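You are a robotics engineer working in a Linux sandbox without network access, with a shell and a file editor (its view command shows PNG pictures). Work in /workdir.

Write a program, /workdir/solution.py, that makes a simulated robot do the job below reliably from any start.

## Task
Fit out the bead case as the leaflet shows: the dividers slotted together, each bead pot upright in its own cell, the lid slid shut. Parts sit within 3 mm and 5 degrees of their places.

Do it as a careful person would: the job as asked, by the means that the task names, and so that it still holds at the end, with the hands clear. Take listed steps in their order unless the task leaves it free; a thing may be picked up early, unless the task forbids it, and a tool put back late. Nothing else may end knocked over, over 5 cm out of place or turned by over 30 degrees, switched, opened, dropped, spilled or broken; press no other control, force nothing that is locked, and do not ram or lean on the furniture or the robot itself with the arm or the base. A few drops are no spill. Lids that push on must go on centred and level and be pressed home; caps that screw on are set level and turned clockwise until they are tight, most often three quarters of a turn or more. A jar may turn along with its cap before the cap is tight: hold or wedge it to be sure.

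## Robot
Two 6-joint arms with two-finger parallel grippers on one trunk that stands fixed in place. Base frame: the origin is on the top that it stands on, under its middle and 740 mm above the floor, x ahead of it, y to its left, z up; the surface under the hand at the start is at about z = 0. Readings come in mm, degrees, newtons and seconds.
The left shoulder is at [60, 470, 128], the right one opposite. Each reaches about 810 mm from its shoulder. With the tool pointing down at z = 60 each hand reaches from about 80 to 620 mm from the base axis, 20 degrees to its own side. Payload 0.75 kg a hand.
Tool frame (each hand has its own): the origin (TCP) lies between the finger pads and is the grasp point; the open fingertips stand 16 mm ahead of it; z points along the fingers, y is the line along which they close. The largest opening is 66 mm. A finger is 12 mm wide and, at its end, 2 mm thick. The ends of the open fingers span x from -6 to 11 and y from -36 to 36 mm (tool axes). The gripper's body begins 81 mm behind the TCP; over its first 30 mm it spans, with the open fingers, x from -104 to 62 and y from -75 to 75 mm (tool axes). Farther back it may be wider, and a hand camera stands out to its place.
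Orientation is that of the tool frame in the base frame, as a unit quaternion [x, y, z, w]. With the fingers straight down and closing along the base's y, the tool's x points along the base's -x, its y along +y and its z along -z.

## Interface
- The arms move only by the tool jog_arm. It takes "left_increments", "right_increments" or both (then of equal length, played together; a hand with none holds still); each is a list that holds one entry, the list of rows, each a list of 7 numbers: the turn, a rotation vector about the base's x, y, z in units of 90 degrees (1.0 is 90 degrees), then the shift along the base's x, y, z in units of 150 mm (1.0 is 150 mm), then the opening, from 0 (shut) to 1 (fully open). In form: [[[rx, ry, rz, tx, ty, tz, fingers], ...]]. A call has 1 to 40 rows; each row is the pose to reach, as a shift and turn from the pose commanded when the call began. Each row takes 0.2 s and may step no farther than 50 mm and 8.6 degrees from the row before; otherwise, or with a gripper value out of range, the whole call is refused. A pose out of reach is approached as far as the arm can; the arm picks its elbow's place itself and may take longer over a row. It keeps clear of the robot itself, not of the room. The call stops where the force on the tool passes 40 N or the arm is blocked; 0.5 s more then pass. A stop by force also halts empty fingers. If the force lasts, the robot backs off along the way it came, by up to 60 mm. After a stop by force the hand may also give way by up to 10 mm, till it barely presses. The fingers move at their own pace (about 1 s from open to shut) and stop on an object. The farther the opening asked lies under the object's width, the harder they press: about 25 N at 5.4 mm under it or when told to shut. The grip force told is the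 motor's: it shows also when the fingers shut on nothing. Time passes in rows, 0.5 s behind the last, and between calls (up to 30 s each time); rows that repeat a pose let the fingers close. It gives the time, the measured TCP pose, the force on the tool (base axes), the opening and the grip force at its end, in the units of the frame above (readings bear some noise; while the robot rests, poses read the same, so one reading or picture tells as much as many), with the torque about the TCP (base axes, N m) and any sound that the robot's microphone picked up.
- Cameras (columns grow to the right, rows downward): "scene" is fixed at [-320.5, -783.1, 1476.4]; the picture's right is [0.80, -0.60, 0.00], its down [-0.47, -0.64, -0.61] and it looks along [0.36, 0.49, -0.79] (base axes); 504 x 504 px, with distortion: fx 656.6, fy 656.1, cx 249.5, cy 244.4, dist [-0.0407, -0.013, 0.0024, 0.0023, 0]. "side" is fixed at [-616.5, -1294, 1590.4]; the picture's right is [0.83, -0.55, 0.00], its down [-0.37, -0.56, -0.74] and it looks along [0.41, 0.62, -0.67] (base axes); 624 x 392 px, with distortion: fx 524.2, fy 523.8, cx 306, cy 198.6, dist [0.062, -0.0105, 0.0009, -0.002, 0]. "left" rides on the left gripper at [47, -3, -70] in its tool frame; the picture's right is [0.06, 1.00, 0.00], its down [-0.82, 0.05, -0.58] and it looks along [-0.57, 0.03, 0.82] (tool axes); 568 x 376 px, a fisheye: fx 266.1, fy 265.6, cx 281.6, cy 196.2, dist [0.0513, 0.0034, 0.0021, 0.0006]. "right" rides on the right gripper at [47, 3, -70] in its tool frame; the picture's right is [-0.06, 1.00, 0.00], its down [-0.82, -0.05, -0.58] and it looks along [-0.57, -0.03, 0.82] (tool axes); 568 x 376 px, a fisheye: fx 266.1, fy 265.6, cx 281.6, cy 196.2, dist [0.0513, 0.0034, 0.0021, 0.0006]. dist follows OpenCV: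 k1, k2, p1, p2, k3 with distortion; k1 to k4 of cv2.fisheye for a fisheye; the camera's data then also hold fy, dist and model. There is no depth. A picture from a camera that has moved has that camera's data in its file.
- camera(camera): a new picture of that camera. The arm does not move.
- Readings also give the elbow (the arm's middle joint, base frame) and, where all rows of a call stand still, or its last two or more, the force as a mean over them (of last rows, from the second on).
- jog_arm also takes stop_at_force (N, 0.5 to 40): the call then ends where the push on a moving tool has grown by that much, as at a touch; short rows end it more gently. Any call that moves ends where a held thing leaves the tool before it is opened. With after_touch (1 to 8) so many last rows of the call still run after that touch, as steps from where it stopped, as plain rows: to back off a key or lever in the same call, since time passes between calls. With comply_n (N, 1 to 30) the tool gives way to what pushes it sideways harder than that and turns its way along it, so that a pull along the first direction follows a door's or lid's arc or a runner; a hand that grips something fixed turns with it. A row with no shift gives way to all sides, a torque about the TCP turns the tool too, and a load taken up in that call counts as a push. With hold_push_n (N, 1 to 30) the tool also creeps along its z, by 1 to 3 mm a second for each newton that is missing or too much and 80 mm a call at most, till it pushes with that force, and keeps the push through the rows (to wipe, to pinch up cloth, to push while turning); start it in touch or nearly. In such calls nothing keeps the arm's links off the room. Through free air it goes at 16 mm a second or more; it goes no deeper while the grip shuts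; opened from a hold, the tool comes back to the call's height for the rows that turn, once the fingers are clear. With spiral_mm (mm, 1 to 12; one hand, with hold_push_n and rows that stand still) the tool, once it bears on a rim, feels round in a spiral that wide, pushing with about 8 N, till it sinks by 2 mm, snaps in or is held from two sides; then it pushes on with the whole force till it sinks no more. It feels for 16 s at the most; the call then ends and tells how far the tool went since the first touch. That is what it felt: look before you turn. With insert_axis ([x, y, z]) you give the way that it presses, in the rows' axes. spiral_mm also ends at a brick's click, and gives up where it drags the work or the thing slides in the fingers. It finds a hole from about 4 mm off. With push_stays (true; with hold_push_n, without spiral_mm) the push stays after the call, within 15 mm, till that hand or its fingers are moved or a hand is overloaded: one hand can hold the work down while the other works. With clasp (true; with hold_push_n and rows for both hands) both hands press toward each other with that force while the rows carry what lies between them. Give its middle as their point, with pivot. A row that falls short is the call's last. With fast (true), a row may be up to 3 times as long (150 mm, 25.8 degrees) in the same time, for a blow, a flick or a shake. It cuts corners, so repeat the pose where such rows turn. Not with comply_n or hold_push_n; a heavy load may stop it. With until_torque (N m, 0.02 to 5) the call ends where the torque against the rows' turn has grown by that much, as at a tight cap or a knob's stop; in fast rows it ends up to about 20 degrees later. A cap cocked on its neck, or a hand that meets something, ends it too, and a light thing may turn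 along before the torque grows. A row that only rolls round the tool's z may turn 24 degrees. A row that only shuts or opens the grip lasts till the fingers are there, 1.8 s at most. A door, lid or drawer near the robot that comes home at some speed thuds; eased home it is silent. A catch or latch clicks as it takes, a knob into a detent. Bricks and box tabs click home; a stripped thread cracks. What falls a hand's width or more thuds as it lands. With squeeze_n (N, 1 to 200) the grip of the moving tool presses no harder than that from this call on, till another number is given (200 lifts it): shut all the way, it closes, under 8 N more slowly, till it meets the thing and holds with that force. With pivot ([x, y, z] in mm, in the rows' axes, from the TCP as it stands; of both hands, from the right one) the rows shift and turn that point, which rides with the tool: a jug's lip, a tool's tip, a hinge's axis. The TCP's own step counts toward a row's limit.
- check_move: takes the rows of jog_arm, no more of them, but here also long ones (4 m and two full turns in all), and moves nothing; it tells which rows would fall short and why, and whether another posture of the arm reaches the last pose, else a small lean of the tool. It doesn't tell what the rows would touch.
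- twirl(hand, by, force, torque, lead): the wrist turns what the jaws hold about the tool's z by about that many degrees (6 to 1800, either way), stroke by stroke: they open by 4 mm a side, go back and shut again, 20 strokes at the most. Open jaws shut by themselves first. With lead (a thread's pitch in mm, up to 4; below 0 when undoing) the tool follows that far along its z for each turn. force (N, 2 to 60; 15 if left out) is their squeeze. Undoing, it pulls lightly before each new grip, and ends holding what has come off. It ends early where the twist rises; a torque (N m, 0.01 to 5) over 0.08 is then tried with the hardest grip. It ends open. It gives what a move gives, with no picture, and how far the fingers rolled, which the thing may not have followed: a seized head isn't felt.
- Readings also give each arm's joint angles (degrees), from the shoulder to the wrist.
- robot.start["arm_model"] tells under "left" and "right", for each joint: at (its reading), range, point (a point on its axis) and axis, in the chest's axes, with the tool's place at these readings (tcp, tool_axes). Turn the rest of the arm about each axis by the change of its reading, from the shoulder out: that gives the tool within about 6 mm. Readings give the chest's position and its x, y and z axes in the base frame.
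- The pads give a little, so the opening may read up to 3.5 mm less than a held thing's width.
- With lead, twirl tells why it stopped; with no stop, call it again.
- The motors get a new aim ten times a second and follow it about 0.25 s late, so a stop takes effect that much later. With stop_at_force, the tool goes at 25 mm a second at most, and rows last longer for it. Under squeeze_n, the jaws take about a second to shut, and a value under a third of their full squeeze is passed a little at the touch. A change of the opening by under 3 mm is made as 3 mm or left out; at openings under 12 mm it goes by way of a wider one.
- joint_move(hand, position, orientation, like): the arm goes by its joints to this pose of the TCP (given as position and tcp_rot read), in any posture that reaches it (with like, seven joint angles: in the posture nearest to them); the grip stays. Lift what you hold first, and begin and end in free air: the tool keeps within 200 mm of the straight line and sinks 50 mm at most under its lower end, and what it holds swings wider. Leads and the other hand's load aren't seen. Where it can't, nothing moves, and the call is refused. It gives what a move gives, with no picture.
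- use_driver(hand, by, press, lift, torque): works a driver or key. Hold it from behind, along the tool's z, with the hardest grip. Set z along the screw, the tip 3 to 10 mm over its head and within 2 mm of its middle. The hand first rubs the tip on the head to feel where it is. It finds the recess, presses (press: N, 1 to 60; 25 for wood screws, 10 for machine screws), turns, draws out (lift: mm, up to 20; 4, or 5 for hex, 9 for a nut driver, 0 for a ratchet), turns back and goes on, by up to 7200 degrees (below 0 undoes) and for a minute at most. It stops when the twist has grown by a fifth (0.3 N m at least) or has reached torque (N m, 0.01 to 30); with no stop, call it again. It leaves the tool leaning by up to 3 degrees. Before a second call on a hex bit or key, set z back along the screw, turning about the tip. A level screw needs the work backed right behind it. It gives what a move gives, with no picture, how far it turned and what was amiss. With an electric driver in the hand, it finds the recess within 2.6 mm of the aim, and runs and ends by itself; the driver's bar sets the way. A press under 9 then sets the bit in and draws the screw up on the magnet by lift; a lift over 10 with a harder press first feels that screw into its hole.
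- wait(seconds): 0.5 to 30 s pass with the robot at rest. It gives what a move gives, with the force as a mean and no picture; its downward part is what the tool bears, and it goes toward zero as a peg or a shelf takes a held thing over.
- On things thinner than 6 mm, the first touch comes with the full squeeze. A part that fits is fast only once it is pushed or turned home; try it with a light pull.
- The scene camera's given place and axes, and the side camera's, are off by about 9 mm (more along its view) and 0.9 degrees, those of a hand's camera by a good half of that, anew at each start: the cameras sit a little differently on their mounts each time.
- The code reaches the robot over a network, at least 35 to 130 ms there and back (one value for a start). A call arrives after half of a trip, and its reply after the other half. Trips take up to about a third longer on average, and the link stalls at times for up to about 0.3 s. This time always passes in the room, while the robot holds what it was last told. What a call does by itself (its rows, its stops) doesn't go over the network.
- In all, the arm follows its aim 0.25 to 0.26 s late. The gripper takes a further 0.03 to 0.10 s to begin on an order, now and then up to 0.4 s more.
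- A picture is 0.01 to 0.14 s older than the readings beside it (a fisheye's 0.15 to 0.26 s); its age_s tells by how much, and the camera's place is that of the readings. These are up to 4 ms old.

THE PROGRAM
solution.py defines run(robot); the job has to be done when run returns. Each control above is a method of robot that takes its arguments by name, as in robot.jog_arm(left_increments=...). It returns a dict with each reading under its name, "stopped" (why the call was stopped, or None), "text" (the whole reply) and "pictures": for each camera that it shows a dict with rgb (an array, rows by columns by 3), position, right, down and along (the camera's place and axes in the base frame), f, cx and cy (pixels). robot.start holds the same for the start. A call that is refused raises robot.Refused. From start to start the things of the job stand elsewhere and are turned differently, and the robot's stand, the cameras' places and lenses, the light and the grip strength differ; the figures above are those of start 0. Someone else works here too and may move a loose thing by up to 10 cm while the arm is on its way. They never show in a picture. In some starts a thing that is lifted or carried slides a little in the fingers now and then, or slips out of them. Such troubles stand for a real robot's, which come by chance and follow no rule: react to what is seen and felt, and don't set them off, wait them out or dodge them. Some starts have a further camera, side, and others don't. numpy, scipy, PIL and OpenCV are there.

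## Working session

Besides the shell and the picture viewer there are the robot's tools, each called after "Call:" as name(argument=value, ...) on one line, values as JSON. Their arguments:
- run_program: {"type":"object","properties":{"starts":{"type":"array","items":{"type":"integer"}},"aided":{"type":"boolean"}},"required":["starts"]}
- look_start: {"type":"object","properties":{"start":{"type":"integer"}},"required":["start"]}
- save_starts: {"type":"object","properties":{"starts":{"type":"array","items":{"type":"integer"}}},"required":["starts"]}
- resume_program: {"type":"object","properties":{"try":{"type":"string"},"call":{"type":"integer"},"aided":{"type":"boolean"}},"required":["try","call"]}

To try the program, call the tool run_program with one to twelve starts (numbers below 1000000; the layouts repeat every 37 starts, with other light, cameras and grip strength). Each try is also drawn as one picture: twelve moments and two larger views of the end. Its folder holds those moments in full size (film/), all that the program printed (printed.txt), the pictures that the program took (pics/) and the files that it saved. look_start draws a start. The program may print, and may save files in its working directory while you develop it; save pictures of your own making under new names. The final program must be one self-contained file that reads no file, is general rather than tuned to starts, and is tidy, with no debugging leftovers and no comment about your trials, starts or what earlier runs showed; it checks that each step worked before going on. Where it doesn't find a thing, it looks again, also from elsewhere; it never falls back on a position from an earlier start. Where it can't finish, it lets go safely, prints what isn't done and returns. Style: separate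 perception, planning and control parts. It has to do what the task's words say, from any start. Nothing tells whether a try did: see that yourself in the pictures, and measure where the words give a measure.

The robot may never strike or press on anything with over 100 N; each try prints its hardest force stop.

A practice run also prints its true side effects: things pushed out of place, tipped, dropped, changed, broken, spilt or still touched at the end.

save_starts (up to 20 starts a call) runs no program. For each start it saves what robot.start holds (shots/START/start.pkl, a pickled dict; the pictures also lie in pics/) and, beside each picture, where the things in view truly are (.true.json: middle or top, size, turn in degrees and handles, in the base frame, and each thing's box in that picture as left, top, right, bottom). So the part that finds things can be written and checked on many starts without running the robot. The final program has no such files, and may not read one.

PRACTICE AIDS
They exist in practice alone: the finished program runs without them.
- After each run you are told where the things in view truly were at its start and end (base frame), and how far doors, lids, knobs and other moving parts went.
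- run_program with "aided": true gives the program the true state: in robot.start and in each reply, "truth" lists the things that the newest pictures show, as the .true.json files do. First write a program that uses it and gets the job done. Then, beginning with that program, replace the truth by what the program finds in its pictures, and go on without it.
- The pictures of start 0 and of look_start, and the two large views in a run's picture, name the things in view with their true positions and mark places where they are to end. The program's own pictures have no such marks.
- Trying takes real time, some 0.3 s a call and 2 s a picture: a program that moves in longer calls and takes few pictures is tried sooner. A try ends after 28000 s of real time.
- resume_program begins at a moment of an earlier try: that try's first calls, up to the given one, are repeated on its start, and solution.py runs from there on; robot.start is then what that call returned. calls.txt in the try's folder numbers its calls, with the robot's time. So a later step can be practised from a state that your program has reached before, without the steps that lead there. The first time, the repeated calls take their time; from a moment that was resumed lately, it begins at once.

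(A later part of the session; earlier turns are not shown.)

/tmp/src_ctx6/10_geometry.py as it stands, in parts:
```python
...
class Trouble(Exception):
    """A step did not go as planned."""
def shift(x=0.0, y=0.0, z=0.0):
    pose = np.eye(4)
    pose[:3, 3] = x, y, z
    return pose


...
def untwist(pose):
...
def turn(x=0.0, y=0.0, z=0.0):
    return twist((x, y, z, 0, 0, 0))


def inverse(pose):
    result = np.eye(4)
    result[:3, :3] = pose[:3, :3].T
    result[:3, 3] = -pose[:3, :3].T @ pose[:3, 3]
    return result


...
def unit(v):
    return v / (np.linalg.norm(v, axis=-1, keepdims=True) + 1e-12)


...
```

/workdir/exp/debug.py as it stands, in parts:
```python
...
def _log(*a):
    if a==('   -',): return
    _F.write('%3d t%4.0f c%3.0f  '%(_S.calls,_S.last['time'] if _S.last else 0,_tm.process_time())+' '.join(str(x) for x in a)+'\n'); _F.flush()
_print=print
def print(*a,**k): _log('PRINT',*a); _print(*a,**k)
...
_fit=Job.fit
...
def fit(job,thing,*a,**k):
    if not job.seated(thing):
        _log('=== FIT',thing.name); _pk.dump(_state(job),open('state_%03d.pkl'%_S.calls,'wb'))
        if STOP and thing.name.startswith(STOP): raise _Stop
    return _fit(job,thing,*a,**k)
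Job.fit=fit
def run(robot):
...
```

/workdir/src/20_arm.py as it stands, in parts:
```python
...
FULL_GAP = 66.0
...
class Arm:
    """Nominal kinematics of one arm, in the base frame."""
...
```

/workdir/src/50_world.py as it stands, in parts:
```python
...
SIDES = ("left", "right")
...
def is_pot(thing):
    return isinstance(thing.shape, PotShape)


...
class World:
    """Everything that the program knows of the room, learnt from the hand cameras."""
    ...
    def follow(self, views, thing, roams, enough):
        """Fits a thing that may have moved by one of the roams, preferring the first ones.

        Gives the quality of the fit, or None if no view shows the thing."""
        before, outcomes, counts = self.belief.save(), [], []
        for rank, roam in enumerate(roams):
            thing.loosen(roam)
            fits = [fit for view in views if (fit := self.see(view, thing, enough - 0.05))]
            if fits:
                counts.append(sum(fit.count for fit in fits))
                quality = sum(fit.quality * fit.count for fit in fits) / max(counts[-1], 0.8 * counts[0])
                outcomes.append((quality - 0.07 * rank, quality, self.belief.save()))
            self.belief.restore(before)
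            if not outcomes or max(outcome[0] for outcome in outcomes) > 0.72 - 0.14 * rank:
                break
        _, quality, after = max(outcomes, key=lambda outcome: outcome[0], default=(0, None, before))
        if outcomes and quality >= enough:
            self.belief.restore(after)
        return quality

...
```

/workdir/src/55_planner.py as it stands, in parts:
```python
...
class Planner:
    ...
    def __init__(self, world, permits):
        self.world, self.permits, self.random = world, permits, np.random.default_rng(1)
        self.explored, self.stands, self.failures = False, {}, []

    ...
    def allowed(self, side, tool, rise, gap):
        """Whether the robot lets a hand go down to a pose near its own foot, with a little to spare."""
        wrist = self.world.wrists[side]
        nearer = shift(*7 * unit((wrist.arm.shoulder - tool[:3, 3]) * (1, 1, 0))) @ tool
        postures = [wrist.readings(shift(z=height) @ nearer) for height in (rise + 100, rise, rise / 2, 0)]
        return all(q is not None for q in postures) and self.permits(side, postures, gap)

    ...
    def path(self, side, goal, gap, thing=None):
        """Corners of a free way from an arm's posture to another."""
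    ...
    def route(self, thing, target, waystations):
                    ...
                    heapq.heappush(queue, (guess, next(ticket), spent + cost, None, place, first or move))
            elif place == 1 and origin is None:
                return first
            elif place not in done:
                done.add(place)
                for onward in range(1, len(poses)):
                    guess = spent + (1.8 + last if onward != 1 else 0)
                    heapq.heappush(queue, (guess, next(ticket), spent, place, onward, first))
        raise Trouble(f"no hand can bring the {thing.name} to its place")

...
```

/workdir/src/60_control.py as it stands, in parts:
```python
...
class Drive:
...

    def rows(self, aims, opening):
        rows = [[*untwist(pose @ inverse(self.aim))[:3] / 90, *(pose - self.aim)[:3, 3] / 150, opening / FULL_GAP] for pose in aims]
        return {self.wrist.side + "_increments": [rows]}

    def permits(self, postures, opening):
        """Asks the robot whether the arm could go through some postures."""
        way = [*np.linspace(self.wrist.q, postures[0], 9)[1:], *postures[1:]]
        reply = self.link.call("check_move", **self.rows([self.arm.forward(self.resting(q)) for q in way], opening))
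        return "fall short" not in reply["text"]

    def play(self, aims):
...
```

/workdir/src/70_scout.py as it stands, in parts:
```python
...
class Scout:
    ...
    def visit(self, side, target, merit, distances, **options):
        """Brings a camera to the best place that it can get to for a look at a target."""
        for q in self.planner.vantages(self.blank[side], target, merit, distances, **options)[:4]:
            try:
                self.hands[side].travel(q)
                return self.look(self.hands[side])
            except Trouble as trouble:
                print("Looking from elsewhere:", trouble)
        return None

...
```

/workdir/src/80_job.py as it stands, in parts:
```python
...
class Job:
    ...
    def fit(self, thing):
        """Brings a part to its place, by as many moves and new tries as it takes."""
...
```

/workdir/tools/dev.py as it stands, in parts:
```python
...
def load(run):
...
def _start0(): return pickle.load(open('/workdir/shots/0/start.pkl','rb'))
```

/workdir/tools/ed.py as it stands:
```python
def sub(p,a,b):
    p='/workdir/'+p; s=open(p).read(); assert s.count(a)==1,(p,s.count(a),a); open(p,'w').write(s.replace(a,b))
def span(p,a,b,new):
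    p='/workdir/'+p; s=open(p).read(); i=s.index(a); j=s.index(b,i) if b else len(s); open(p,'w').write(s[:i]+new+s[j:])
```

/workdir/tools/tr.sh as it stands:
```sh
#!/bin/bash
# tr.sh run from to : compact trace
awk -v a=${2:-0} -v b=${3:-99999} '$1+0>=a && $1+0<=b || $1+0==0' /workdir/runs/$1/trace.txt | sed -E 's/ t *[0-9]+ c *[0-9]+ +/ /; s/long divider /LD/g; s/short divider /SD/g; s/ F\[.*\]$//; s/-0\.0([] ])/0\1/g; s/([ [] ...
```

```bash
cd /workdir && cat > /tmp/e1.py <<'EOF'
import sys; sys.path.insert(0,'tools')
from ed import *
W='src/50_world.py'; V='src/40_vision.py'; S='src/70_scout.py'; J='src/80_job.py'; C='src/60_control.py'; P='src/55_planner.py'
span(C,'    def rows(self','    def permits','''    def rows(self, aims, opening):
        """Increments from the present aim; their rotation vectors run on beyond half a turn."""
        rows, last = [], np.zeros(3)
        for pose in aims:
            vector = untwist(pose @ inverse(self.aim))[:3]
            last = min(vector, vector - 360 * unit(vector), key=functools.partial(math.dist, last))
            rows.append([*last / 90, *(pose - self.aim)[:3, 3] / 150, opening / FULL_GAP])
        return {self.wrist.side + "_increments": [rows]}

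''')
sub(W,"quality = sum(fit.quality * fit.count for fit in fits) / max(counts[-1], 0.8 * counts[0])",
"""quality = np.average([fit.quality for fit in fits], weights=[fit.count * (fit.quality + 0.01) for fit in fits])
                quality *= min(1, counts[-1] / (0.8 * counts[0]))""")
EOF
python3 /tmp/e1.py
```

```text
(no output)
```

```bash
cd /workdir && cat > /tmp/a.py <<'EOF'
exec(open('/workdir/tools/dev.py').read())
import os
w=World({h:Arm(h,_start0()) for h in SIDES}); every=[w.case,w.board,*w.parts]
for run in sorted(glob.glob('runs/02[234]_*')):
    out={}
    for f in sorted(glob.glob(run+'/m*.pkl')):
        d=pickle.load(open(f,'rb'))
        for t,(l,c) in zip(every,d['things']):
            if c in SIDES:
                v=d['mean'][w.belief.blocks[t.name]]; s=max(np.linalg.norm(v[3:]),np.linalg.norm(v[:2 if is_pot(t) else 3]))
                if s>out.get(t.name,(0,))[0]: out[t.name]=(s,os.path.basename(f)[1:4])
    print(run[5:],' '.join('%s:%.0f@%s'%(k[:3]+k[-1],*v) for k,v in out.items() if v[0]>2.5))
EOF
python3 /tmp/a.py; grep -l "left the tool" runs/*/trace.txt | while read f; do echo $f; grep -B3 "left the tool" $f | cut -c1-150 | grep -v "see"; done
```

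```text
022_start0 sho1:4@211 sho2:5@286
022_start13 gret:4@343 teat:3@364 blut:3@387 purt:3@454 pint:3@477 whit:3@514
022_start16 lon1:4@096 pint:3@543
022_start2 lon2:8@157 orat:5@311 yelt:3@340
022_start25 sho2:5@284 redt:5@310
022_start27 
022_start3 
022_start34 
022_start4 
022_start9 
023_start9 
024_start37 whit:3@541
024_start41 blut:8@523
024_start42 orat:7@365 purt:3@615 lidd:3@698
024_start46 orat:7@357
024_start51 
024_start55 whit:3@569
024_start60 purt:4@475
024_start62 blut:6@408 whit:3@531 lidd:3@559
024_start64 
024_start70 sho2:4@251 redt:6@288 orat:9@363 yelt:3@406 pint:3@567
024_start71 teat:3@387 whit:5@490
024_start73 
runs/022_start16/trace.txt
607 t1468 c339   slide l to[353 145 64] miss[1.2 -0.5] gap42.8 F[1 -3 -1]
608 t1470 c339   slide l to[353 145 64] miss[0.7 0.3] gap42.8 F[2 -1 -1]
609 t1472 c339   fingers 0 -> 34.9
610 t1474 c339  STOPPED stopped in row 7 (left hand): the held thing left the tool; the commanded pose is now the measured one
runs/022_start3/trace.txt
401 t 947 c221   slide l to[428 355 38] miss[1.4 0.7] gap58.1 F[-6 0 0]
402 t 948 c221   slide l to[428 355 38] miss[0.8 -0.8] gap58.1 F[1 -1 -1]
403 t 950 c221   fingers 0 -> 34.6
404 t 953 c221  STOPPED stopped in row 8 (left hand): the held thing left the tool; the commanded pose is now the measured one
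runs/024_start46/trace.txt
555 t1307 c338   slide l to[436 258 61] miss[0.4 1.1] gap57.7 F[2 -0 0]
556 t1309 c338   fingers 0 -> 34.3
557 t1312 c338  STOPPED stopped in row 10 (left hand): the held thing left the tool; the commanded pose is now the measured one
runs/024_start70/trace.txt
324 t 845 c214   slide l to[197 321 61] miss[1.0 0.4] gap58.4 F[-2 -0 -2]
325 t 847 c214   fingers 0 -> 34.3
326 t 850 c214   slide l to[196 322 130] miss[0.5 1.3] gap34.3 F[-0 1 -2]
327 t 853 c215  STOPPED stopped in row 9 (left hand): the held thing left the tool; the commanded pose is now the measured one
```

```bash
cd /workdir && cat > /tmp/e1.py <<'EOF'
import sys; sys.path.insert(0,'tools')
from ed import *
W='src/50_world.py'; V='src/40_vision.py'; S='src/70_scout.py'; J='src/80_job.py'; C='src/60_control.py'; P='src/55_planner.py'
sub(P,"self.explored, self.stands, self.failures = False, {}, []","self.explored, self.stands, self.failures, self.spare = False, {}, [], 7.0")
sub(P,"shift(*7 * unit(","shift(*self.spare * unit(")
sub(P,'''        raise Trouble(f"no hand can bring''','''        self.spare /= 2
        raise Trouble(f"no hand can bring''')
sub(J,'''        except Trouble as trouble:
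            print("Giving up:", trouble)''','''        except Exception as trouble:
            print("Giving up:", trouble)''')
sub('exp/debug.py','''    return _fit(job,thing,*a,**k)
''','''    try: return _fit(job,thing,*a,**k)
    except Exception as e:
        if not isinstance(e,Trouble): _log(_tb.format_exc()); _print(_tb.format_exc()[-900:])
        raise
''')
EOF
python3 /tmp/e1.py; tools/mk.sh
```

```text
2277 solution.py
```

Call:
run_program(starts=[75,80,81,84,85,86,89,91,93,94,95,96], aided=true)

```text
start 75: the program ran to its end; ended at 1548 s after 598 calls; force stops 0; side effects: none; picture: runs/025_start75/film.png
truly, at the start (base frame, mm): long divider middle [367.0, -255.0, 26.0], turned -90.0 degrees; long divider middle [399.0, -255.0, 26.0], turned -90.0 degrees; short divider middle [431.0, -255.0, 26.0], turned -90.0 degrees; short divider middle [463.0, -255.0, 26.0], turned -90.0 degrees; red bead pot middle [456.0, 79.0, 32.0], turned -43.0 degrees; orange bead pot middle [145.0, 29.0, 20.0], turned 140.0 degrees; yellow bead pot middle [342.0, 271.0, 32.0], turned 154.0 degrees; green bead pot middle [172.0, 169.0, 32.0], turned 103.0 degrees; teal bead pot middle [517.0, 217.0, 18.0], turned 88.0 degrees; blue bead pot middle [169.0, 275.0, 32.0], turned 61.0 degrees; purple bead pot middle [451.0, 147.0, 32.0], turned -101.0 degrees; pink bead pot middle [327.0, 359.0, 32.0], turned -54.0 degrees; white bead pot middle [406.0, 325.0, 32.0], turned -64.0 degrees; sliding lid middle [257.0, -255.0, 31.0], turned -90.0 degrees; wooden bead case middle [305.0, -10.0, 41.0], turned -90.0 degrees; green project board middle [325.0, -40.0, 11.0], turned -90.0 degrees
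truly, at the end (base frame, mm): long divider middle [279.0, -11.0, 31.0], turned -90.0 degrees; long divider middle [331.0, -11.0, 31.0], turned -90.0 degrees; short divider middle [305.0, 19.0, 31.0], turned 180.0 degrees; short divider middle [305.0, -41.0, 31.0], turned 180.0 degrees; red bead pot middle [357.0, 50.0, 37.0], turned 122.0 degrees; orange bead pot middle [358.0, -11.0, 37.0], turned 170.0 degrees; yellow bead pot middle [358.0, -71.0, 37.0], turned -26.0 degrees; green bead pot middle [306.0, 49.0, 37.0], turned 88.0 degrees; teal bead pot middle [305.0, -11.0, 37.0], turned 142.0 degrees; blue bead pot middle [305.0, -71.0, 37.0], turned 91.0 degrees; purple bead pot middle [253.0, 49.0, 37.0], turned -56.0 degrees; pink bead pot middle [253.0, -10.0, 37.0], turned -54.0 degrees; white bead pot middle [253.0, -71.0, 37.0], turned -49.0 degrees; sliding lid middle [306.0, -15.0, 71.0], turned -90.0 degrees
Done.
real 2140 cpu 384 calls 598

start 80: the program ran to its end; ended at 1476 s after 589 calls; force stops 0; side effects: none; picture: runs/025_start80/film.png
truly, at the start (base frame, mm): long divider middle [367.0, -255.0, 26.0], turned -90.0 degrees; long divider middle [399.0, -255.0, 26.0], turned -90.0 degrees; short divider middle [431.0, -255.0, 26.0], turned -90.0 degrees; short divider middle [463.0, -255.0, 26.0], turned -90.0 degrees; red bead pot middle [436.0, -42.0, 32.0], turned -178.0 degrees; orange bead pot middle [128.0, 76.0, 20.0], turned 101.0 degrees; yellow bead pot middle [371.0, 398.0, 18.0], turned 0.0 degrees; green bead pot middle [117.0, -1.0, 18.0], turned 85.0 degrees; teal bead pot middle [468.0, 229.0, 32.0], turned 169.0 degrees; blue bead pot middle [118.0, 263.0, 18.0], turned 90.0 degrees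; purple bead pot middle [438.0, 163.0, 32.0], turned 161.0 degrees; pink bead pot middle [479.0, 312.0, 32.0], turned -126.0 degrees; white bead pot middle [305.0, 215.0, 32.0], turned -90.0 degrees; sliding lid middle [257.0, -255.0, 31.0], turned -90.0 degrees; wooden bead case middle [305.0, -10.0, 41.0], turned -90.0 degrees; green project board middle [325.0, -40.0, 11.0], turned -90.0 degrees
truly, at the end (base frame, mm): long divider middle [331.0, -10.0, 31.0], turned -90.0 degrees; long divider middle [279.0, -10.0, 31.0], turned -90.0 degrees; short divider middle [305.0, 21.0, 31.0], turned -180.0 degrees; short divider middle [306.0, -39.0, 31.0], turned -180.0 degrees; red bead pot middle [357.0, 50.0, 37.0], turned -163.0 degrees; orange bead pot middle [358.0, -9.0, 37.0], turned 27.0 degrees; yellow bead pot middle [358.0, -70.0, 37.0], turned -79.0 degrees; green bead pot middle [305.0, 51.0, 37.0], turned -49.0 degrees; teal bead pot middle [306.0, -10.0, 37.0], turned 169.0 degrees; blue bead pot middle [306.0, -70.0, 37.0], turned -168.0 degrees; purple bead pot middle [254.0, 50.0, 37.0], turned 161.0 degrees; pink bead pot middle [255.0, -11.0, 37.0], turned -125.0 degrees; white bead pot middle [253.0, -71.0, 37.0], turned -59.0 degrees; sliding lid middle [306.0, -14.0, 71.0], turned -90.0 degrees
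Trying the long divider 1 again: the long divider 1 has caught on something
Done.
real 2091 cpu 367 calls 589

start 81: the program ran to its end; ended at 1267 s after 529 calls; force stops 0; side effects: none; picture: runs/025_start81/film.png
truly, at the start (base frame, mm): long divider middle [367.0, -255.0, 26.0], turned -90.0 degrees; long divider middle [399.0, -255.0, 26.0], turned -90.0 degrees; short divider middle [431.0, -255.0, 26.0], turned -90.0 degrees; short divider middle [463.0, -255.0, 26.0], turned -90.0 degrees; red bead pot middle [317.0, 159.0, 32.0], turned 40.0 degrees; orange bead pot middle [140.0, 325.0, 20.0], turned -1.0 degrees; yellow bead pot middle [366.0, 228.0, 32.0], turned 95.0 degrees; green bead pot middle [246.0, 189.0, 32.0], turned 5.0 degrees; teal bead pot middle [341.0, 351.0, 32.0], turned -70.0 degrees; blue bead pot middle [143.0, 246.0, 20.0], turned 95.0 degrees; purple bead pot middle [430.0, 131.0, 32.0], turned 178.0 degrees; pink bead pot middle [480.0, 270.0, 32.0], turned 171.0 degrees; white bead pot middle [404.0, 304.0, 32.0], turned -131.0 degrees; sliding lid middle [257.0, -255.0, 31.0], turned -90.0 degrees; wooden bead case middle [305.0, -10.0, 41.0], turned -90.0 degrees; green project board middle [325.0, -40.0, 11.0], turned -90.0 degrees
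truly, at the end (base frame, mm): long divider middle [280.0, -8.0, 31.0], turned -90.0 degrees; long divider middle [332.0, -8.0, 31.0], turned -90.0 degrees; short divider middle [306.0, 22.0, 31.0], turned 180.0 degrees; short divider middle [306.0, -38.0, 31.0], turned 180.0 degrees; red bead pot middle [359.0, 51.0, 37.0], turned -64.0 degrees; orange bead pot middle [358.0, -9.0, 37.0], turned -120.0 degrees; yellow bead pot middle [358.0, -70.0, 37.0], turned -84.0 degrees; green bead pot middle [306.0, 50.0, 37.0], turned -8.0 degrees; teal bead pot middle [306.0, -9.0, 37.0], turned -84.0 degrees; blue bead pot middle [306.0, -69.0, 37.0], turned 127.0 degrees; purple bead pot middle [254.0, 51.0, 37.0], turned -165.0 degrees; pink bead pot middle [254.0, -9.0, 37.0], turned -173.0 degrees; white bead pot middle [254.0, -69.0, 37.0], turned -114.0 degrees; sliding lid middle [306.0, -12.0, 71.0], turned -90.0 degrees
Done.
real 1869 cpu 288 calls 529

start 84: the program ran to its end; ended at 1254 s after 546 calls; force stops 0; side effects: none; picture: runs/025_start84/film.png
truly, at the start (base frame, mm): long divider middle [367.0, -155.0, 26.0], turned -90.0 degrees; long divider middle [399.0, -155.0, 26.0], turned -90.0 degrees; short divider middle [431.0, -155.0, 26.0], turned -90.0 degrees; short divider middle [463.0, -155.0, 26.0], turned -90.0 degrees; red bead pot middle [429.0, 139.0, 32.0], turned 92.0 degrees; orange bead pot middle [180.0, 163.0, 32.0], turned 140.0 degrees; yellow bead pot middle [389.0, 286.0, 32.0], turned 136.0 degrees; green bead pot middle [127.0, 252.0, 20.0], turned -93.0 degrees; teal bead pot middle [440.0, 407.0, 32.0], turned -52.0 degrees; blue bead pot middle [217.0, 267.0, 32.0], turned 2.0 degrees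; purple bead pot middle [403.0, 225.0, 32.0], turned 96.0 degrees; pink bead pot middle [325.0, 506.0, 18.0], turned 0.0 degrees; white bead pot middle [305.0, 357.0, 32.0], turned -74.0 degrees; sliding lid middle [257.0, -155.0, 31.0], turned -90.0 degrees; wooden bead case middle [305.0, 90.0, 41.0], turned -90.0 degrees; green project board middle [325.0, 60.0, 11.0], turned -90.0 degrees
truly, at the end (base frame, mm): long divider middle [280.0, 91.0, 31.0], turned -90.0 degrees; long divider middle [332.0, 91.0, 31.0], turned -90.0 degrees; short divider middle [306.0, 61.0, 31.0], turned 0.0 degrees; short divider middle [306.0, 121.0, 31.0], turned 0.0 degrees; red bead pot middle [357.0, 151.0, 37.0], turned -27.0 degrees; orange bead pot middle [359.0, 91.0, 37.0], turned 170.0 degrees; yellow bead pot middle [358.0, 30.0, 37.0], turned 166.0 degrees; green bead pot middle [306.0, 150.0, 37.0], turned -107.0 degrees; teal bead pot middle [306.0, 90.0, 37.0], turned -66.0 degrees; blue bead pot middle [307.0, 29.0, 37.0], turned 3.0 degrees; purple bead pot middle [254.0, 150.0, 37.0], turned 66.0 degrees; pink bead pot middle [253.0, 91.0, 37.0], turned 34.0 degrees; white bead pot middle [255.0, 30.0, 37.0], turned -58.0 degrees; sliding lid middle [306.0, 87.0, 71.0], turned -90.0 degrees; wooden bead case middle [306.0, 91.0, 41.0], turned -90.0 degrees; brown tray middle [100.0, -655.0, 11.0], turned -90.0 degrees
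Done.
real 1935 cpu 307 calls 546

start 85: the program ran to its end; ended at 1030 s after 435 calls; force stops 0; side effects: divider short is still touched; picture: runs/025_start85/film.png
truly, at the start (base frame, mm): long divider middle [367.0, -255.0, 26.0], turned -90.0 degrees; long divider middle [399.0, -255.0, 26.0], turned -90.0 degrees; short divider middle [431.0, -255.0, 26.0], turned -90.0 degrees; short divider middle [463.0, -255.0, 26.0], turned -90.0 degrees; red bead pot middle [431.0, 101.0, 32.0], turned -127.0 degrees; orange bead pot middle [179.0, -43.0, 32.0], turned -119.0 degrees; yellow bead pot middle [408.0, 317.0, 32.0], turned 139.0 degrees; green bead pot middle [226.0, 326.0, 32.0], turned -164.0 degrees; teal bead pot middle [458.0, 194.0, 32.0], turned -93.0 degrees; blue bead pot middle [277.0, 240.0, 32.0], turned -173.0 degrees; purple bead pot middle [386.0, 164.0, 32.0], turned -96.0 degrees; pink bead pot middle [344.0, 297.0, 32.0], turned -117.0 degrees; white bead pot middle [412.0, 252.0, 32.0], turned -95.0 degrees; sliding lid middle [257.0, -255.0, 31.0], turned -90.0 degrees; wooden bead case middle [305.0, -10.0, 41.0], turned -90.0 degrees; green project board middle [325.0, -40.0, 11.0], turned -90.0 degrees
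truly, at the end (base frame, mm): long divider middle [332.0, -10.0, 31.0], turned -90.0 degrees; long divider middle [280.0, -10.0, 31.0], turned -90.0 degrees; short divider middle [307.0, 20.0, 31.0], turned -180.0 degrees; short divider middle [350.0, -431.0, 276.0], turned -178.0 degrees; red bead pot middle [431.0, 101.0, 32.0], turned -127.0 degrees; orange bead pot middle [179.0, -43.0, 32.0], turned -119.0 degrees; yellow bead pot middle [408.0, 317.0, 32.0], turned 139.0 degrees; green bead pot middle [226.0, 326.0, 32.0], turned -164.0 degrees; teal bead pot middle [458.0, 194.0, 32.0], turned -93.0 degrees; blue bead pot middle [277.0, 240.0, 32.0], turned -173.0 degrees; purple bead pot middle [386.0, 164.0, 32.0], turned -96.0 degrees; pink bead pot middle [344.0, 297.0, 32.0], turned -117.0 degrees; white bead pot middle [412.0, 252.0, 32.0], turned -95.0 degrees; sliding lid middle [257.0, -255.0, 31.0], turned -90.0 degrees
Trying the short divider 2 again: the short divider 2 has caught on something
Trying the short divider 2 again: the short divider 2 has caught on something
Trying the short divider 2 again: the short divider 2 sits otherwise in the fingers than planned
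Trying the short divider 2 again: the short divider 2 has caught on something
Trying the short divider 2 again: the short divider 2 has caught on something
Trying the short divider 2 again: the short divider 2 has caught on something
Trying the short divider 2 again: the short divider 2 has caught on something
Trying the short divider 2 again: the short divider 2 has caught on something
Trying the short divider 2 again: the short divider 2 has caught on something
Giving up: the short divider 2 cannot be brought to its place
While clearing away: the right arm has no free way
Not done: short divider 2, red pot, orange pot, yellow pot, green pot, teal pot, blue pot, purple pot, pink pot, white pot, lid
real 1770 cpu 266 calls 435

start 86: the program ran to its end; ended at 1395 s after 587 calls; force stops 0; side effects: none; picture: runs/025_start86/film.png
truly, at the start (base frame, mm): long divider middle [367.0, -155.0, 26.0], turned -90.0 degrees; long divider middle [399.0, -155.0, 26.0], turned -90.0 degrees; short divider middle [431.0, -155.0, 26.0], turned -90.0 degrees; short divider middle [463.0, -155.0, 26.0], turned -90.0 degrees; red bead pot middle [426.0, 36.0, 32.0], turned -67.0 degrees; orange bead pot middle [214.0, 270.0, 32.0], turned -41.0 degrees; yellow bead pot middle [477.0, 370.0, 32.0], turned 100.0 degrees; green bead pot middle [133.0, 275.0, 20.0], turned 116.0 degrees; teal bead pot middle [366.0, 395.0, 32.0], turned -19.0 degrees; blue bead pot middle [230.0, 443.0, 32.0], turned -109.0 degrees; purple bead pot middle [413.0, 272.0, 32.0], turned 73.0 degrees; pink bead pot middle [375.0, 500.0, 18.0], turned -175.0 degrees; white bead pot middle [457.0, 427.0, 32.0], turned 80.0 degrees; sliding lid middle [257.0, -155.0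, 31.0], turned -90.0 degrees; wooden bead case middle [305.0, 90.0, 41.0], turned -90.0 degrees; green project board middle [325.0, 60.0, 11.0], turned -90.0 degrees
truly, at the end (base frame, mm): long divider middle [282.0, 91.0, 31.0], turned -90.0 degrees; long divider middle [334.0, 91.0, 31.0], turned -90.0 degrees; short divider middle [308.0, 61.0, 31.0], turned 0.0 degrees; short divider middle [308.0, 121.0, 31.0], turned 0.0 degrees; red bead pot middle [360.0, 151.0, 37.0], turned -42.0 degrees; orange bead pot middle [360.0, 91.0, 37.0], turned 8.0 degrees; yellow bead pot middle [361.0, 30.0, 37.0], turned 114.0 degrees; green bead pot middle [308.0, 150.0, 37.0], turned 85.0 degrees; teal bead pot middle [308.0, 90.0, 37.0], turned -48.0 degrees; blue bead pot middle [308.0, 30.0, 37.0], turned -169.0 degrees; purple bead pot middle [256.0, 150.0, 37.0], turned 73.0 degrees; pink bead pot middle [255.0, 90.0, 37.0], turned -101.0 degrees; white bead pot middle [257.0, 29.0, 37.0], turned 80.0 degrees; sliding lid middle [308.0, 87.0, 71.0], turned -90.0 degrees; wooden bead case middle [308.0, 91.0, 41.0], turned -90.0 degrees; brown tray middle [100.0, -655.0, 11.0], turned -90.0 degrees
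Trying the short divider 1 again: the short divider 1 sits otherwise in the fingers than planned
Done.
real 2056 cpu 354 calls 587

start 89: the program ran to its end; ended at 1510 s after 590 calls; force stops 0; side effects: none; picture: runs/025_start89/film.png
truly, at the start (base frame, mm): long divider middle [367.0, -255.0, 26.0], turned -90.0 degrees; long divider middle [399.0, -255.0, 26.0], turned -90.0 degrees; short divider middle [431.0, -255.0, 26.0], turned -90.0 degrees; short divider middle [463.0, -255.0, 26.0], turned -90.0 degrees; red bead pot middle [439.0, 92.0, 32.0], turned -110.0 degrees; orange bead pot middle [118.0, 154.0, 18.0], turned -85.0 degrees; yellow bead pot middle [407.0, 346.0, 32.0], turned -9.0 degrees; green bead pot middle [129.0, -73.0, 18.0], turned -90.0 degrees; teal bead pot middle [410.0, 258.0, 32.0], turned -136.0 degrees; blue bead pot middle [175.0, 247.0, 32.0], turned -90.0 degrees; purple bead pot middle [462.0, -36.0, 32.0], turned -28.0 degrees; pink bead pot middle [466.0, 327.0, 32.0], turned -85.0 degrees; white bead pot middle [345.0, 196.0, 32.0], turned 17.0 degrees; sliding lid middle [257.0, -255.0, 31.0], turned -90.0 degrees; wooden bead case middle [305.0, -10.0, 41.0], turned -90.0 degrees; green project board middle [325.0, -40.0, 11.0], turned -90.0 degrees
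truly, at the end (base frame, mm): long divider middle [280.0, -11.0, 31.0], turned -90.0 degrees; long divider middle [332.0, -10.0, 31.0], turned -90.0 degrees; short divider middle [305.0, 20.0, 31.0], turned -180.0 degrees; short divider middle [306.0, -41.0, 31.0], turned -180.0 degrees; red bead pot middle [357.0, 49.0, 37.0], turned 69.0 degrees; orange bead pot middle [358.0, -10.0, 37.0], turned -7.0 degrees; yellow bead pot middle [357.0, -72.0, 37.0], turned -24.0 degrees; green bead pot middle [306.0, 49.0, 37.0], turned -87.0 degrees; teal bead pot middle [306.0, -12.0, 37.0], turned -136.0 degrees; blue bead pot middle [306.0, -72.0, 37.0], turned -91.0 degrees; purple bead pot middle [253.0, 49.0, 37.0], turned 31.0 degrees; pink bead pot middle [254.0, -11.0, 37.0], turned -70.0 degrees; white bead pot middle [253.0, -72.0, 37.0], turned -119.0 degrees; sliding lid middle [306.0, -15.0, 71.0], turned -90.0 degrees
Trying the orange pot again: the left arm has no free way
Done.
real 2058 cpu 367 calls 590

start 91: the program ran to its end; ended at 628 s after 158 calls; force stops 0; side effects: none; picture: runs/025_start91/film.png
truly, at the start (base frame, mm): long divider middle [367.0, -155.0, 26.0], turned -90.0 degrees; long divider middle [399.0, -155.0, 26.0], turned -90.0 degrees; short divider middle [431.0, -155.0, 26.0], turned -90.0 degrees; short divider middle [463.0, -155.0, 26.0], turned -90.0 degrees; red bead pot middle [441.0, 95.0, 32.0], turned -171.0 degrees; orange bead pot middle [258.0, 389.0, 32.0], turned 134.0 degrees; yellow bead pot middle [482.0, 353.0, 32.0], turned 122.0 degrees; green bead pot middle [130.0, 218.0, 18.0], turned 90.0 degrees; teal bead pot middle [435.0, 428.0, 32.0], turned 104.0 degrees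; blue bead pot middle [190.0, 308.0, 32.0], turned -76.0 degrees; purple bead pot middle [457.0, 270.0, 32.0], turned -167.0 degrees; pink bead pot middle [366.0, 439.0, 32.0], turned 155.0 degrees; white bead pot middle [424.0, 335.0, 32.0], turned 92.0 degrees; sliding lid middle [257.0, -155.0, 31.0], turned -90.0 degrees; wooden bead case middle [305.0, 90.0, 41.0], turned -90.0 degrees; green project board middle [325.0, 60.0, 11.0], turned -90.0 degrees
truly, at the end (base frame, mm): long divider middle [367.0, -155.0, 26.0], turned -90.0 degrees; long divider middle [399.0, -155.0, 26.0], turned -90.0 degrees; short divider middle [431.0, -155.0, 26.0], turned -90.0 degrees; short divider middle [463.0, -155.0, 26.0], turned -90.0 degrees; red bead pot middle [441.0, 95.0, 32.0], turned -171.0 degrees; orange bead pot middle [258.0, 389.0, 32.0], turned 134.0 degrees; yellow bead pot middle [482.0, 353.0, 32.0], turned 122.0 degrees; green bead pot middle [130.0, 218.0, 18.0], turned 90.0 degrees; teal bead pot middle [435.0, 428.0, 32.0], turned 104.0 degrees; blue bead pot middle [190.0, 308.0, 32.0], turned -76.0 degrees; purple bead pot middle [457.0, 270.0, 32.0], turned -167.0 degrees; pink bead pot middle [366.0, 439.0, 32.0], turned 155.0 degrees; white bead pot middle [424.0, 335.0, 32.0], turned 92.0 degrees; sliding lid middle [257.0, -155.0, 31.0], turned -90.0 degrees; wooden bead case middle [305.0, 90.0, 41.0], turned -90.0 degrees; brown tray middle [100.0, -655.0, 11.0], turned -90.0 degrees
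Giving up: not found: white pot
Not done: long divider 1, long divider 2, short divider 1, short divider 2, red pot, orange pot, yellow pot, green pot, teal pot, blue pot, purple pot, pink pot, white pot, lid
real 1001 cpu 167 calls 158

start 93: the program ran to its end; ended at 758 s after 279 calls; force stops 0; side effects: divider short is still touched; picture: runs/025_start93/film.png
truly, at the start (base frame, mm): long divider middle [367.0, -205.0, 26.0], turned -90.0 degrees; long divider middle [399.0, -205.0, 26.0], turned -90.0 degrees; short divider middle [431.0, -205.0, 26.0], turned -90.0 degrees; short divider middle [463.0, -205.0, 26.0], turned -90.0 degrees; red bead pot middle [454.0, 49.0, 32.0], turned -38.0 degrees; orange bead pot middle [231.0, 193.0, 32.0], turned -27.0 degrees; yellow bead pot middle [427.0, 318.0, 32.0], turned 101.0 degrees; green bead pot middle [142.0, 323.0, 20.0], turned 10.0 degrees; teal bead pot middle [401.0, 460.0, 18.0], turned 8.0 degrees; blue bead pot middle [173.0, 141.0, 32.0], turned 172.0 degrees; purple bead pot middle [452.0, -18.0, 32.0], turned 89.0 degrees; pink bead pot middle [354.0, 340.0, 32.0], turned -42.0 degrees; white bead pot middle [280.0, 332.0, 32.0], turned -126.0 degrees; sliding lid middle [257.0, -205.0, 31.0], turned -90.0 degrees; wooden bead case middle [305.0, 40.0, 41.0], turned -90.0 degrees; green project board middle [325.0, 10.0, 11.0], turned -90.0 degrees
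truly, at the end (base frame, mm): long divider middle [262.0, -564.0, 19.0], turned -108.0 degrees; long divider middle [311.0, -580.0, 19.0], turned -108.0 degrees; short divider middle [296.0, -543.0, 19.0], turned -18.0 degrees; short divider middle [325.0, -432.0, 264.0], turned -178.0 degrees; red bead pot middle [461.0, 45.0, 32.0], turned -26.0 degrees; orange bead pot middle [262.0, 236.0, 32.0], turned -32.0 degrees; yellow bead pot middle [427.0, 318.0, 32.0], turned 101.0 degrees; green bead pot middle [142.0, 323.0, 20.0], turned 10.0 degrees; teal bead pot middle [401.0, 460.0, 18.0], turned 8.0 degrees; blue bead pot middle [173.0, 141.0, 32.0], turned 172.0 degrees; purple bead pot middle [452.0, -18.0, 32.0], turned 89.0 degrees; pink bead pot middle [354.0, 340.0, 32.0], turned -42.0 degrees; white bead pot middle [280.0, 332.0, 32.0], turned -126.0 degrees; sliding lid middle [257.0, -205.0, 31.0], turned -90.0 degrees; wooden bead case middle [287.0, -572.0, 29.0], turned -108.0 degrees
Trying the short divider 2 again: the short divider 2 has caught on something
Trying the short divider 2 again: the case does not show
Trying the short divider 2 again: the case does not show
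Trying the short divider 2 again: the case does not show
Trying the short divider 2 again: the case does not show
Trying the short divider 2 again: the case does not show
Trying the short divider 2 again: the case does not show
Trying the short divider 2 again: the case does not show
Trying the short divider 2 again: the case does not show
Trying the short divider 2 again: the case does not show
Giving up: the short divider 2 cannot be brought to its place
While clearing away: the right arm has no free way
Not done: short divider 2, red pot, orange pot, yellow pot, green pot, teal pot, blue pot, purple pot, pink pot, white pot, lid
real 1551 cpu 251 calls 279

start 94: the program ran to its end; ended at 1211 s after 495 calls; force stops 0; side effects: none; picture: runs/025_start94/film.png
truly, at the start (base frame, mm): long divider middle [367.0, -255.0, 26.0], turned -90.0 degrees; long divider middle [399.0, -255.0, 26.0], turned -90.0 degrees; short divider middle [431.0, -255.0, 26.0], turned -90.0 degrees; short divider middle [463.0, -255.0, 26.0], turned -90.0 degrees; red bead pot middle [446.0, 93.0, 32.0], turned 178.0 degrees; orange bead pot middle [168.0, 208.0, 32.0], turned -50.0 degrees; yellow bead pot middle [395.0, 194.0, 32.0], turned 25.0 degrees; green bead pot middle [257.0, 177.0, 32.0], turned -179.0 degrees; teal bead pot middle [332.0, 191.0, 32.0], turned -74.0 degrees; blue bead pot middle [128.0, 93.0, 20.0], turned 123.0 degrees; purple bead pot middle [457.0, 164.0, 32.0], turned 124.0 degrees; pink bead pot middle [477.0, 285.0, 32.0], turned -38.0 degrees; white bead pot middle [404.0, 356.0, 32.0], turned -117.0 degrees; sliding lid middle [257.0, -255.0, 31.0], turned -90.0 degrees; wooden bead case middle [305.0, -10.0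, 41.0], turned -90.0 degrees; green project board middle [325.0, -40.0, 11.0], turned -90.0 degrees
truly, at the end (base frame, mm): long divider middle [280.0, -9.0, 31.0], turned -90.0 degrees; long divider middle [332.0, -9.0, 31.0], turned -90.0 degrees; short divider middle [305.0, 21.0, 31.0], turned -180.0 degrees; short divider middle [306.0, -39.0, 31.0], turned -180.0 degrees; red bead pot middle [357.0, 51.0, 37.0], turned -3.0 degrees; orange bead pot middle [358.0, -9.0, 37.0], turned -5.0 degrees; yellow bead pot middle [358.0, -70.0, 37.0], turned 39.0 degrees; green bead pot middle [306.0, 50.0, 37.0], turned 147.0 degrees; teal bead pot middle [306.0, -9.0, 37.0], turned -75.0 degrees; blue bead pot middle [306.0, -68.0, 37.0], turned -163.0 degrees; purple bead pot middle [254.0, 50.0, 37.0], turned 154.0 degrees; pink bead pot middle [254.0, -9.0, 37.0], turned -38.0 degrees; white bead pot middle [254.0, -69.0, 37.0], turned -102.0 degrees; sliding lid middle [306.0, -13.0, 71.0], turned -90.0 degrees
Done.
real 1868 cpu 299 calls 495

start 95: the program ran to its end; ended at 1277 s after 521 calls; force stops 0; side effects: none; picture: runs/025_start95/film.png
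truly, at the start (base frame, mm): long divider middle [367.0, -255.0, 26.0], turned -90.0 degrees; long divider middle [399.0, -255.0, 26.0], turned -90.0 degrees; short divider middle [431.0, -255.0, 26.0], turned -90.0 degrees; short divider middle [463.0, -255.0, 26.0], turned -90.0 degrees; red bead pot middle [444.0, 11.0, 32.0], turned 44.0 degrees; orange bead pot middle [242.0, 337.0, 32.0], turned 26.0 degrees; yellow bead pot middle [385.0, 215.0, 32.0], turned -90.0 degrees; green bead pot middle [186.0, -23.0, 32.0], turned -170.0 degrees; teal bead pot middle [398.0, 272.0, 32.0], turned 77.0 degrees; blue bead pot middle [144.0, 50.0, 20.0], turned -16.0 degrees; purple bead pot middle [441.0, 177.0, 32.0], turned -135.0 degrees; pink bead pot middle [452.0, 349.0, 32.0], turned 35.0 degrees; white bead pot middle [315.0, 275.0, 32.0], turned 69.0 degrees; sliding lid middle [257.0, -255.0, 31.0], turned -90.0 degrees; wooden bead case middle [305.0, -10.0, 41.0], turned -90.0 degrees; green project board middle [325.0, -40.0, 11.0], turned -90.0 degrees
truly, at the end (base frame, mm): long divider middle [332.0, -8.0, 31.0], turned -90.0 degrees; long divider middle [280.0, -8.0, 31.0], turned -90.0 degrees; short divider middle [306.0, 21.0, 31.0], turned -180.0 degrees; short divider middle [306.0, -38.0, 31.0], turned -180.0 degrees; red bead pot middle [359.0, 51.0, 37.0], turned 44.0 degrees; orange bead pot middle [357.0, -8.0, 37.0], turned -124.0 degrees; yellow bead pot middle [357.0, -69.0, 37.0], turned 104.0 degrees; green bead pot middle [306.0, 51.0, 37.0], turned 115.0 degrees; teal bead pot middle [307.0, -9.0, 37.0], turned 76.0 degrees; blue bead pot middle [307.0, -67.0, 37.0], turned -17.0 degrees; purple bead pot middle [255.0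, 51.0, 37.0], turned -120.0 degrees; pink bead pot middle [255.0, -9.0, 37.0], turned 35.0 degrees; white bead pot middle [253.0, -68.0, 37.0], turned -66.0 degrees; sliding lid middle [306.0, -12.0, 71.0], turned -90.0 degrees
Done.
real 1903 cpu 310 calls 521

start 96: the program ran to its end; ended at 1401 s after 551 calls; force stops 0; side effects: none; picture: runs/025_start96/film.png
truly, at the start (base frame, mm): long divider middle [367.0, -255.0, 26.0], turned -90.0 degrees; long divider middle [399.0, -255.0, 26.0], turned -90.0 degrees; short divider middle [431.0, -255.0, 26.0], turned -90.0 degrees; short divider middle [463.0, -255.0, 26.0], turned -90.0 degrees; red bead pot middle [421.0, -6.0, 32.0], turned -179.0 degrees; orange bead pot middle [147.0, 174.0, 20.0], turned -65.0 degrees; yellow bead pot middle [479.0, 302.0, 32.0], turned -177.0 degrees; green bead pot middle [244.0, 299.0, 32.0], turned -144.0 degrees; teal bead pot middle [381.0, 327.0, 32.0], turned 170.0 degrees; blue bead pot middle [140.0, -81.0, 20.0], turned -9.0 degrees; purple bead pot middle [443.0, 132.0, 32.0], turned 153.0 degrees; pink bead pot middle [307.0, 215.0, 32.0], turned 73.0 degrees; white bead pot middle [312.0, 398.0, 18.0], turned 1.0 degrees; sliding lid middle [257.0, -255.0, 31.0], turned -90.0 degrees; wooden bead case middle [305.0, -10.0, 41.0], turned -90.0 degrees; green project board middle [325.0, -40.0, 11.0], turned -90.0 degrees
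truly, at the end (base frame, mm): long divider middle [279.0, -10.0, 31.0], turned -90.0 degrees; long divider middle [331.0, -10.0, 31.0], turned -90.0 degrees; short divider middle [305.0, -40.0, 31.0], turned -180.0 degrees; short divider middle [305.0, 20.0, 31.0], turned -180.0 degrees; red bead pot middle [358.0, 49.0, 37.0], turned -31.0 degrees; orange bead pot middle [356.0, -10.0, 37.0], turned -169.0 degrees; yellow bead pot middle [358.0, -71.0, 37.0], turned 165.0 degrees; green bead pot middle [306.0, 49.0, 37.0], turned 171.0 degrees; teal bead pot middle [306.0, -10.0, 37.0], turned 156.0 degrees; blue bead pot middle [305.0, -69.0, 37.0], turned 37.0 degrees; purple bead pot middle [254.0, 49.0, 37.0], turned -161.0 degrees; pink bead pot middle [254.0, -11.0, 37.0], turned 104.0 degrees; white bead pot middle [254.0, -70.0, 37.0], turned 57.0 degrees; sliding lid middle [306.0, -14.0, 71.0], turned -90.0 degrees
Trying the red pot again: the place of the red pot is not known
Done.
real 1985 cpu 340 calls 551
```

```bash
cd /workdir; tools/tr.sh 025_start93 205 262 | cut -c1-150
```

```text
206 see SD2 0.57 l0.64,r0.37,l0.64,r0.37,l0.64,r0.37 [1.6 -29.3 77.6] rot[0.2 0.2 0.1] TRUE[1 -29 78] yaw270 tilt1
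207 slide r to[312 8 105] miss[1.0 -0.6] gap3.1
208 slide r to[312 8 105] miss[0.6 -0.2] gap3.1
209 slide r to[312 8 96] miss[0.6 1.4] gap3.1
211 see SD2 0.51 l0.56,r0.39,l0.57,r0.39,l0.57,r0.39 [0.4 -30.6 68.6] rot[0.1 0 0] TRUE[0 -30 69] yaw270 tilt1
212 slide r to[312 8 87] miss[0.5 -1.4] gap3.1
214 see SD2 0.48 l0.52,r0.41,l0.52,r0.42,l0.52,r0.42 [0.2 -30.6 56.8] rot[-0.1 0 0] TRUE[0 -30 57] yaw270 tilt1
215 slide r to[311 8 79] miss[1.9 0.8] gap3.1
217 see SD2 0.44 l0.47,r0.40,l0.47,r0.40,l0.47,r0.42 [0 -31.9 51.0] rot[-0.1 -0.2 -0.1] TRUE[0 -31 51] yaw270 tilt0
218 slide r to[311 8 79] miss[0.8 1.1] gap3.1
219 slide r to[311 8 79] miss[0.7 -0.7] gap3.1
220 slide r to[311 8 68] miss[1.0 2.9] gap3.1
222 see SD2 0.46 l0.25,r0.47,l0.45,r0.47,l0.46,r0.44 [-1.6 -29.5 42.2] rot[3.0 0.1 0.2] TRUE[0 -29 42] yaw-90 tilt4
222 PRINT Trying the SD2 again: the SD2 has caught on something
223 slide r to[311 9 120] miss[0.3 -7.8] gap3.1
225 see case 0.30 l0.09,r0.08,l0.19,r0.26,l0.32,r0.26 [-0.2 -19.7 30.9 -0.2] TRUE[305 39 69] yaw-1
226 travel r at[328 -434 277] q[8 -16 97 -0 99 8] gap3.1
227 travel l at[261 32 140] q[63 12 95 6 53 20] gap66.1
228 see case 0.00 l0.00,l0.01,l0.08 [-0.2 -19.7 30.9 -0.2] TRUE[287 -572 29] yaw-18
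228 adopt case 0.00 3 [-0.2 -19.7 30.9 -0.2]
229 travel l at[209 -10 143] q[81 50 31 -25 119 126] gap66.1
230 see case 0.01 l0.01,l0.03,l0.03 [-0.2 -19.7 30.9 -0.2] TRUE[287 -572 29] yaw-18
230 adopt case 0.00 3 [-0.2 -19.7 30.9 -0.2]
230 PRINT Trying the SD2 again: the case does not show
232 see case 0.01 l0.01,r0.00,l0.02,r0.00,l0.03,r0.11 [-0.2 -19.7 30.9 -0.2] TRUE[287 -572 29] yaw-18
233 travel l at[255 157 130] q[45 -6 122 32 50 49] gap66.1
234 see case 0.08 l0.01,l0.08,l0.08 [-0.2 -19.7 30.9 -0.2] TRUE[287 -572 29] yaw-18
234 adopt case 0.00 2 [-0.2 -19.7 30.9 -0.2]
235 travel l at[346 164 129] q[46 -3 121 3 31 -15] gap66.1
236 see case 0.01 l0.01,l0.03,l0.05 [-0.2 -19.7 30.9 -0.2] 
236 adopt case 0.00 3 [-0.2 -19.7 30.9 -0.2]
236 PRINT Trying the SD2 again: the case does not show
238 see case 0.01 l0.01,r0.00,l0.03,r0.00,l0.05,r0.12 [-0.2 -19.7 30.9 -0.2] 
239 travel l at[217 139 131] q[56 -10 126 23 41 75] gap66.1
240 see case 0.01 l0.01,l0.08,l0.07 [-0.2 -19.7 30.9 -0.2] TRUE[287 -572 29] yaw-18
240 adopt case 0.00 2 [-0.2 -19.7 30.9 -0.2]
241 travel l at[301 145 140] q[37 1 115 43 55 -54] gap66.1
242 see case 0.06 l0.06,l0.06,l0.08 [-0.2 -19.7 30.9 -0.2] TRUE[287 -572 29] yaw-18
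242 adopt case 0.00 3 [-0.2 -19.7 30.9 -0.2]
242 PRINT Trying the SD2 again: the case does not show
244 see case 0.05 l0.05,r0.00,l0.06,r0.00,l0.08,r0.11 [-0.2 -19.7 30.9 -0.2] TRUE[287 -572 29] yaw-18
245 travel l at[204 77 136] q[67 -0 112 6 46 -8] gap66.1
246 see case 0.03 l0.03,l0.06,l0.06 [-0.2 -19.7 30.9 -0.2] TRUE[287 -572 29] yaw-18
246 adopt case 0.00 3 [-0.2 -19.7 30.9 -0.2]
247 travel l at[224 78 149] q[65 -3 115 5 39 -20] gap66.1
248 see case 0.03 l0.03,l0.07,l0.06 [-0.2 -19.7 30.9 -0.2] TRUE[287 -572 29] yaw-18
248 adopt case 0.00 3 [-0.2 -19.7 30.9 -0.2]
248 PRINT Trying the SD2 again: the case does not show
250 see case 0.03 l0.03,r0.00,l0.07,r0.00,l0.07,r0.11 [-0.2 -19.7 30.9 -0.2] TRUE[287 -572 29] yaw-18
251 travel l at[286 145 131] q[50 1 109 12 58 -86] gap66.1
252 see case 0.04 l0.04,l0.06,l0.06 [-0.2 -19.7 30.9 -0.2] TRUE[287 -572 29] yaw-18
252 adopt case 0.00 3 [-0.2 -19.7 30.9 -0.2]
253 travel l at[410 107 142] q[38 19 86 22 62 -69] gap66.1
254 see case 0.04 l0.04,l0.06,l0.04 [-0.2 -19.7 30.9 -0.2] 
254 adopt case 0.00 3 [-0.2 -19.7 30.9 -0.2]
254 PRINT Trying the SD2 again: the case does not show
256 see case 0.04 l0.04,r0.00,l0.06,r0.00,l0.06,r0.11 [-0.2 -19.7 30.9 -0.2] 
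257 travel l at[231 142 130] q[73 -12 132 -42 33 21] gap66.1
258 see case 0.05 l0.05,l0.06,l0.07 [-0.2 -19.7 30.9 -0.2] TRUE[287 -572 29] yaw-18
258 adopt case 0.00 3 [-0.2 -19.7 30.9 -0.2]
259 travel l at[309 74 127] q[52 25 75 13 86 -44] gap66.1
260 see case 0.10 l0.00,l0.10,l0.10 [-0.2 -19.7 30.9 -0.2] 
260 adopt case 0.00 3 [-0.2 -19.7 30.9 -0.2]
260 PRINT Trying the SD2 again: the case does not show
262 see case 0.10 l0.01,r0.00,l0.10,r0.00,l0.10,r0.10 [-0.2 -19.7 30.9 -0.2] 
```

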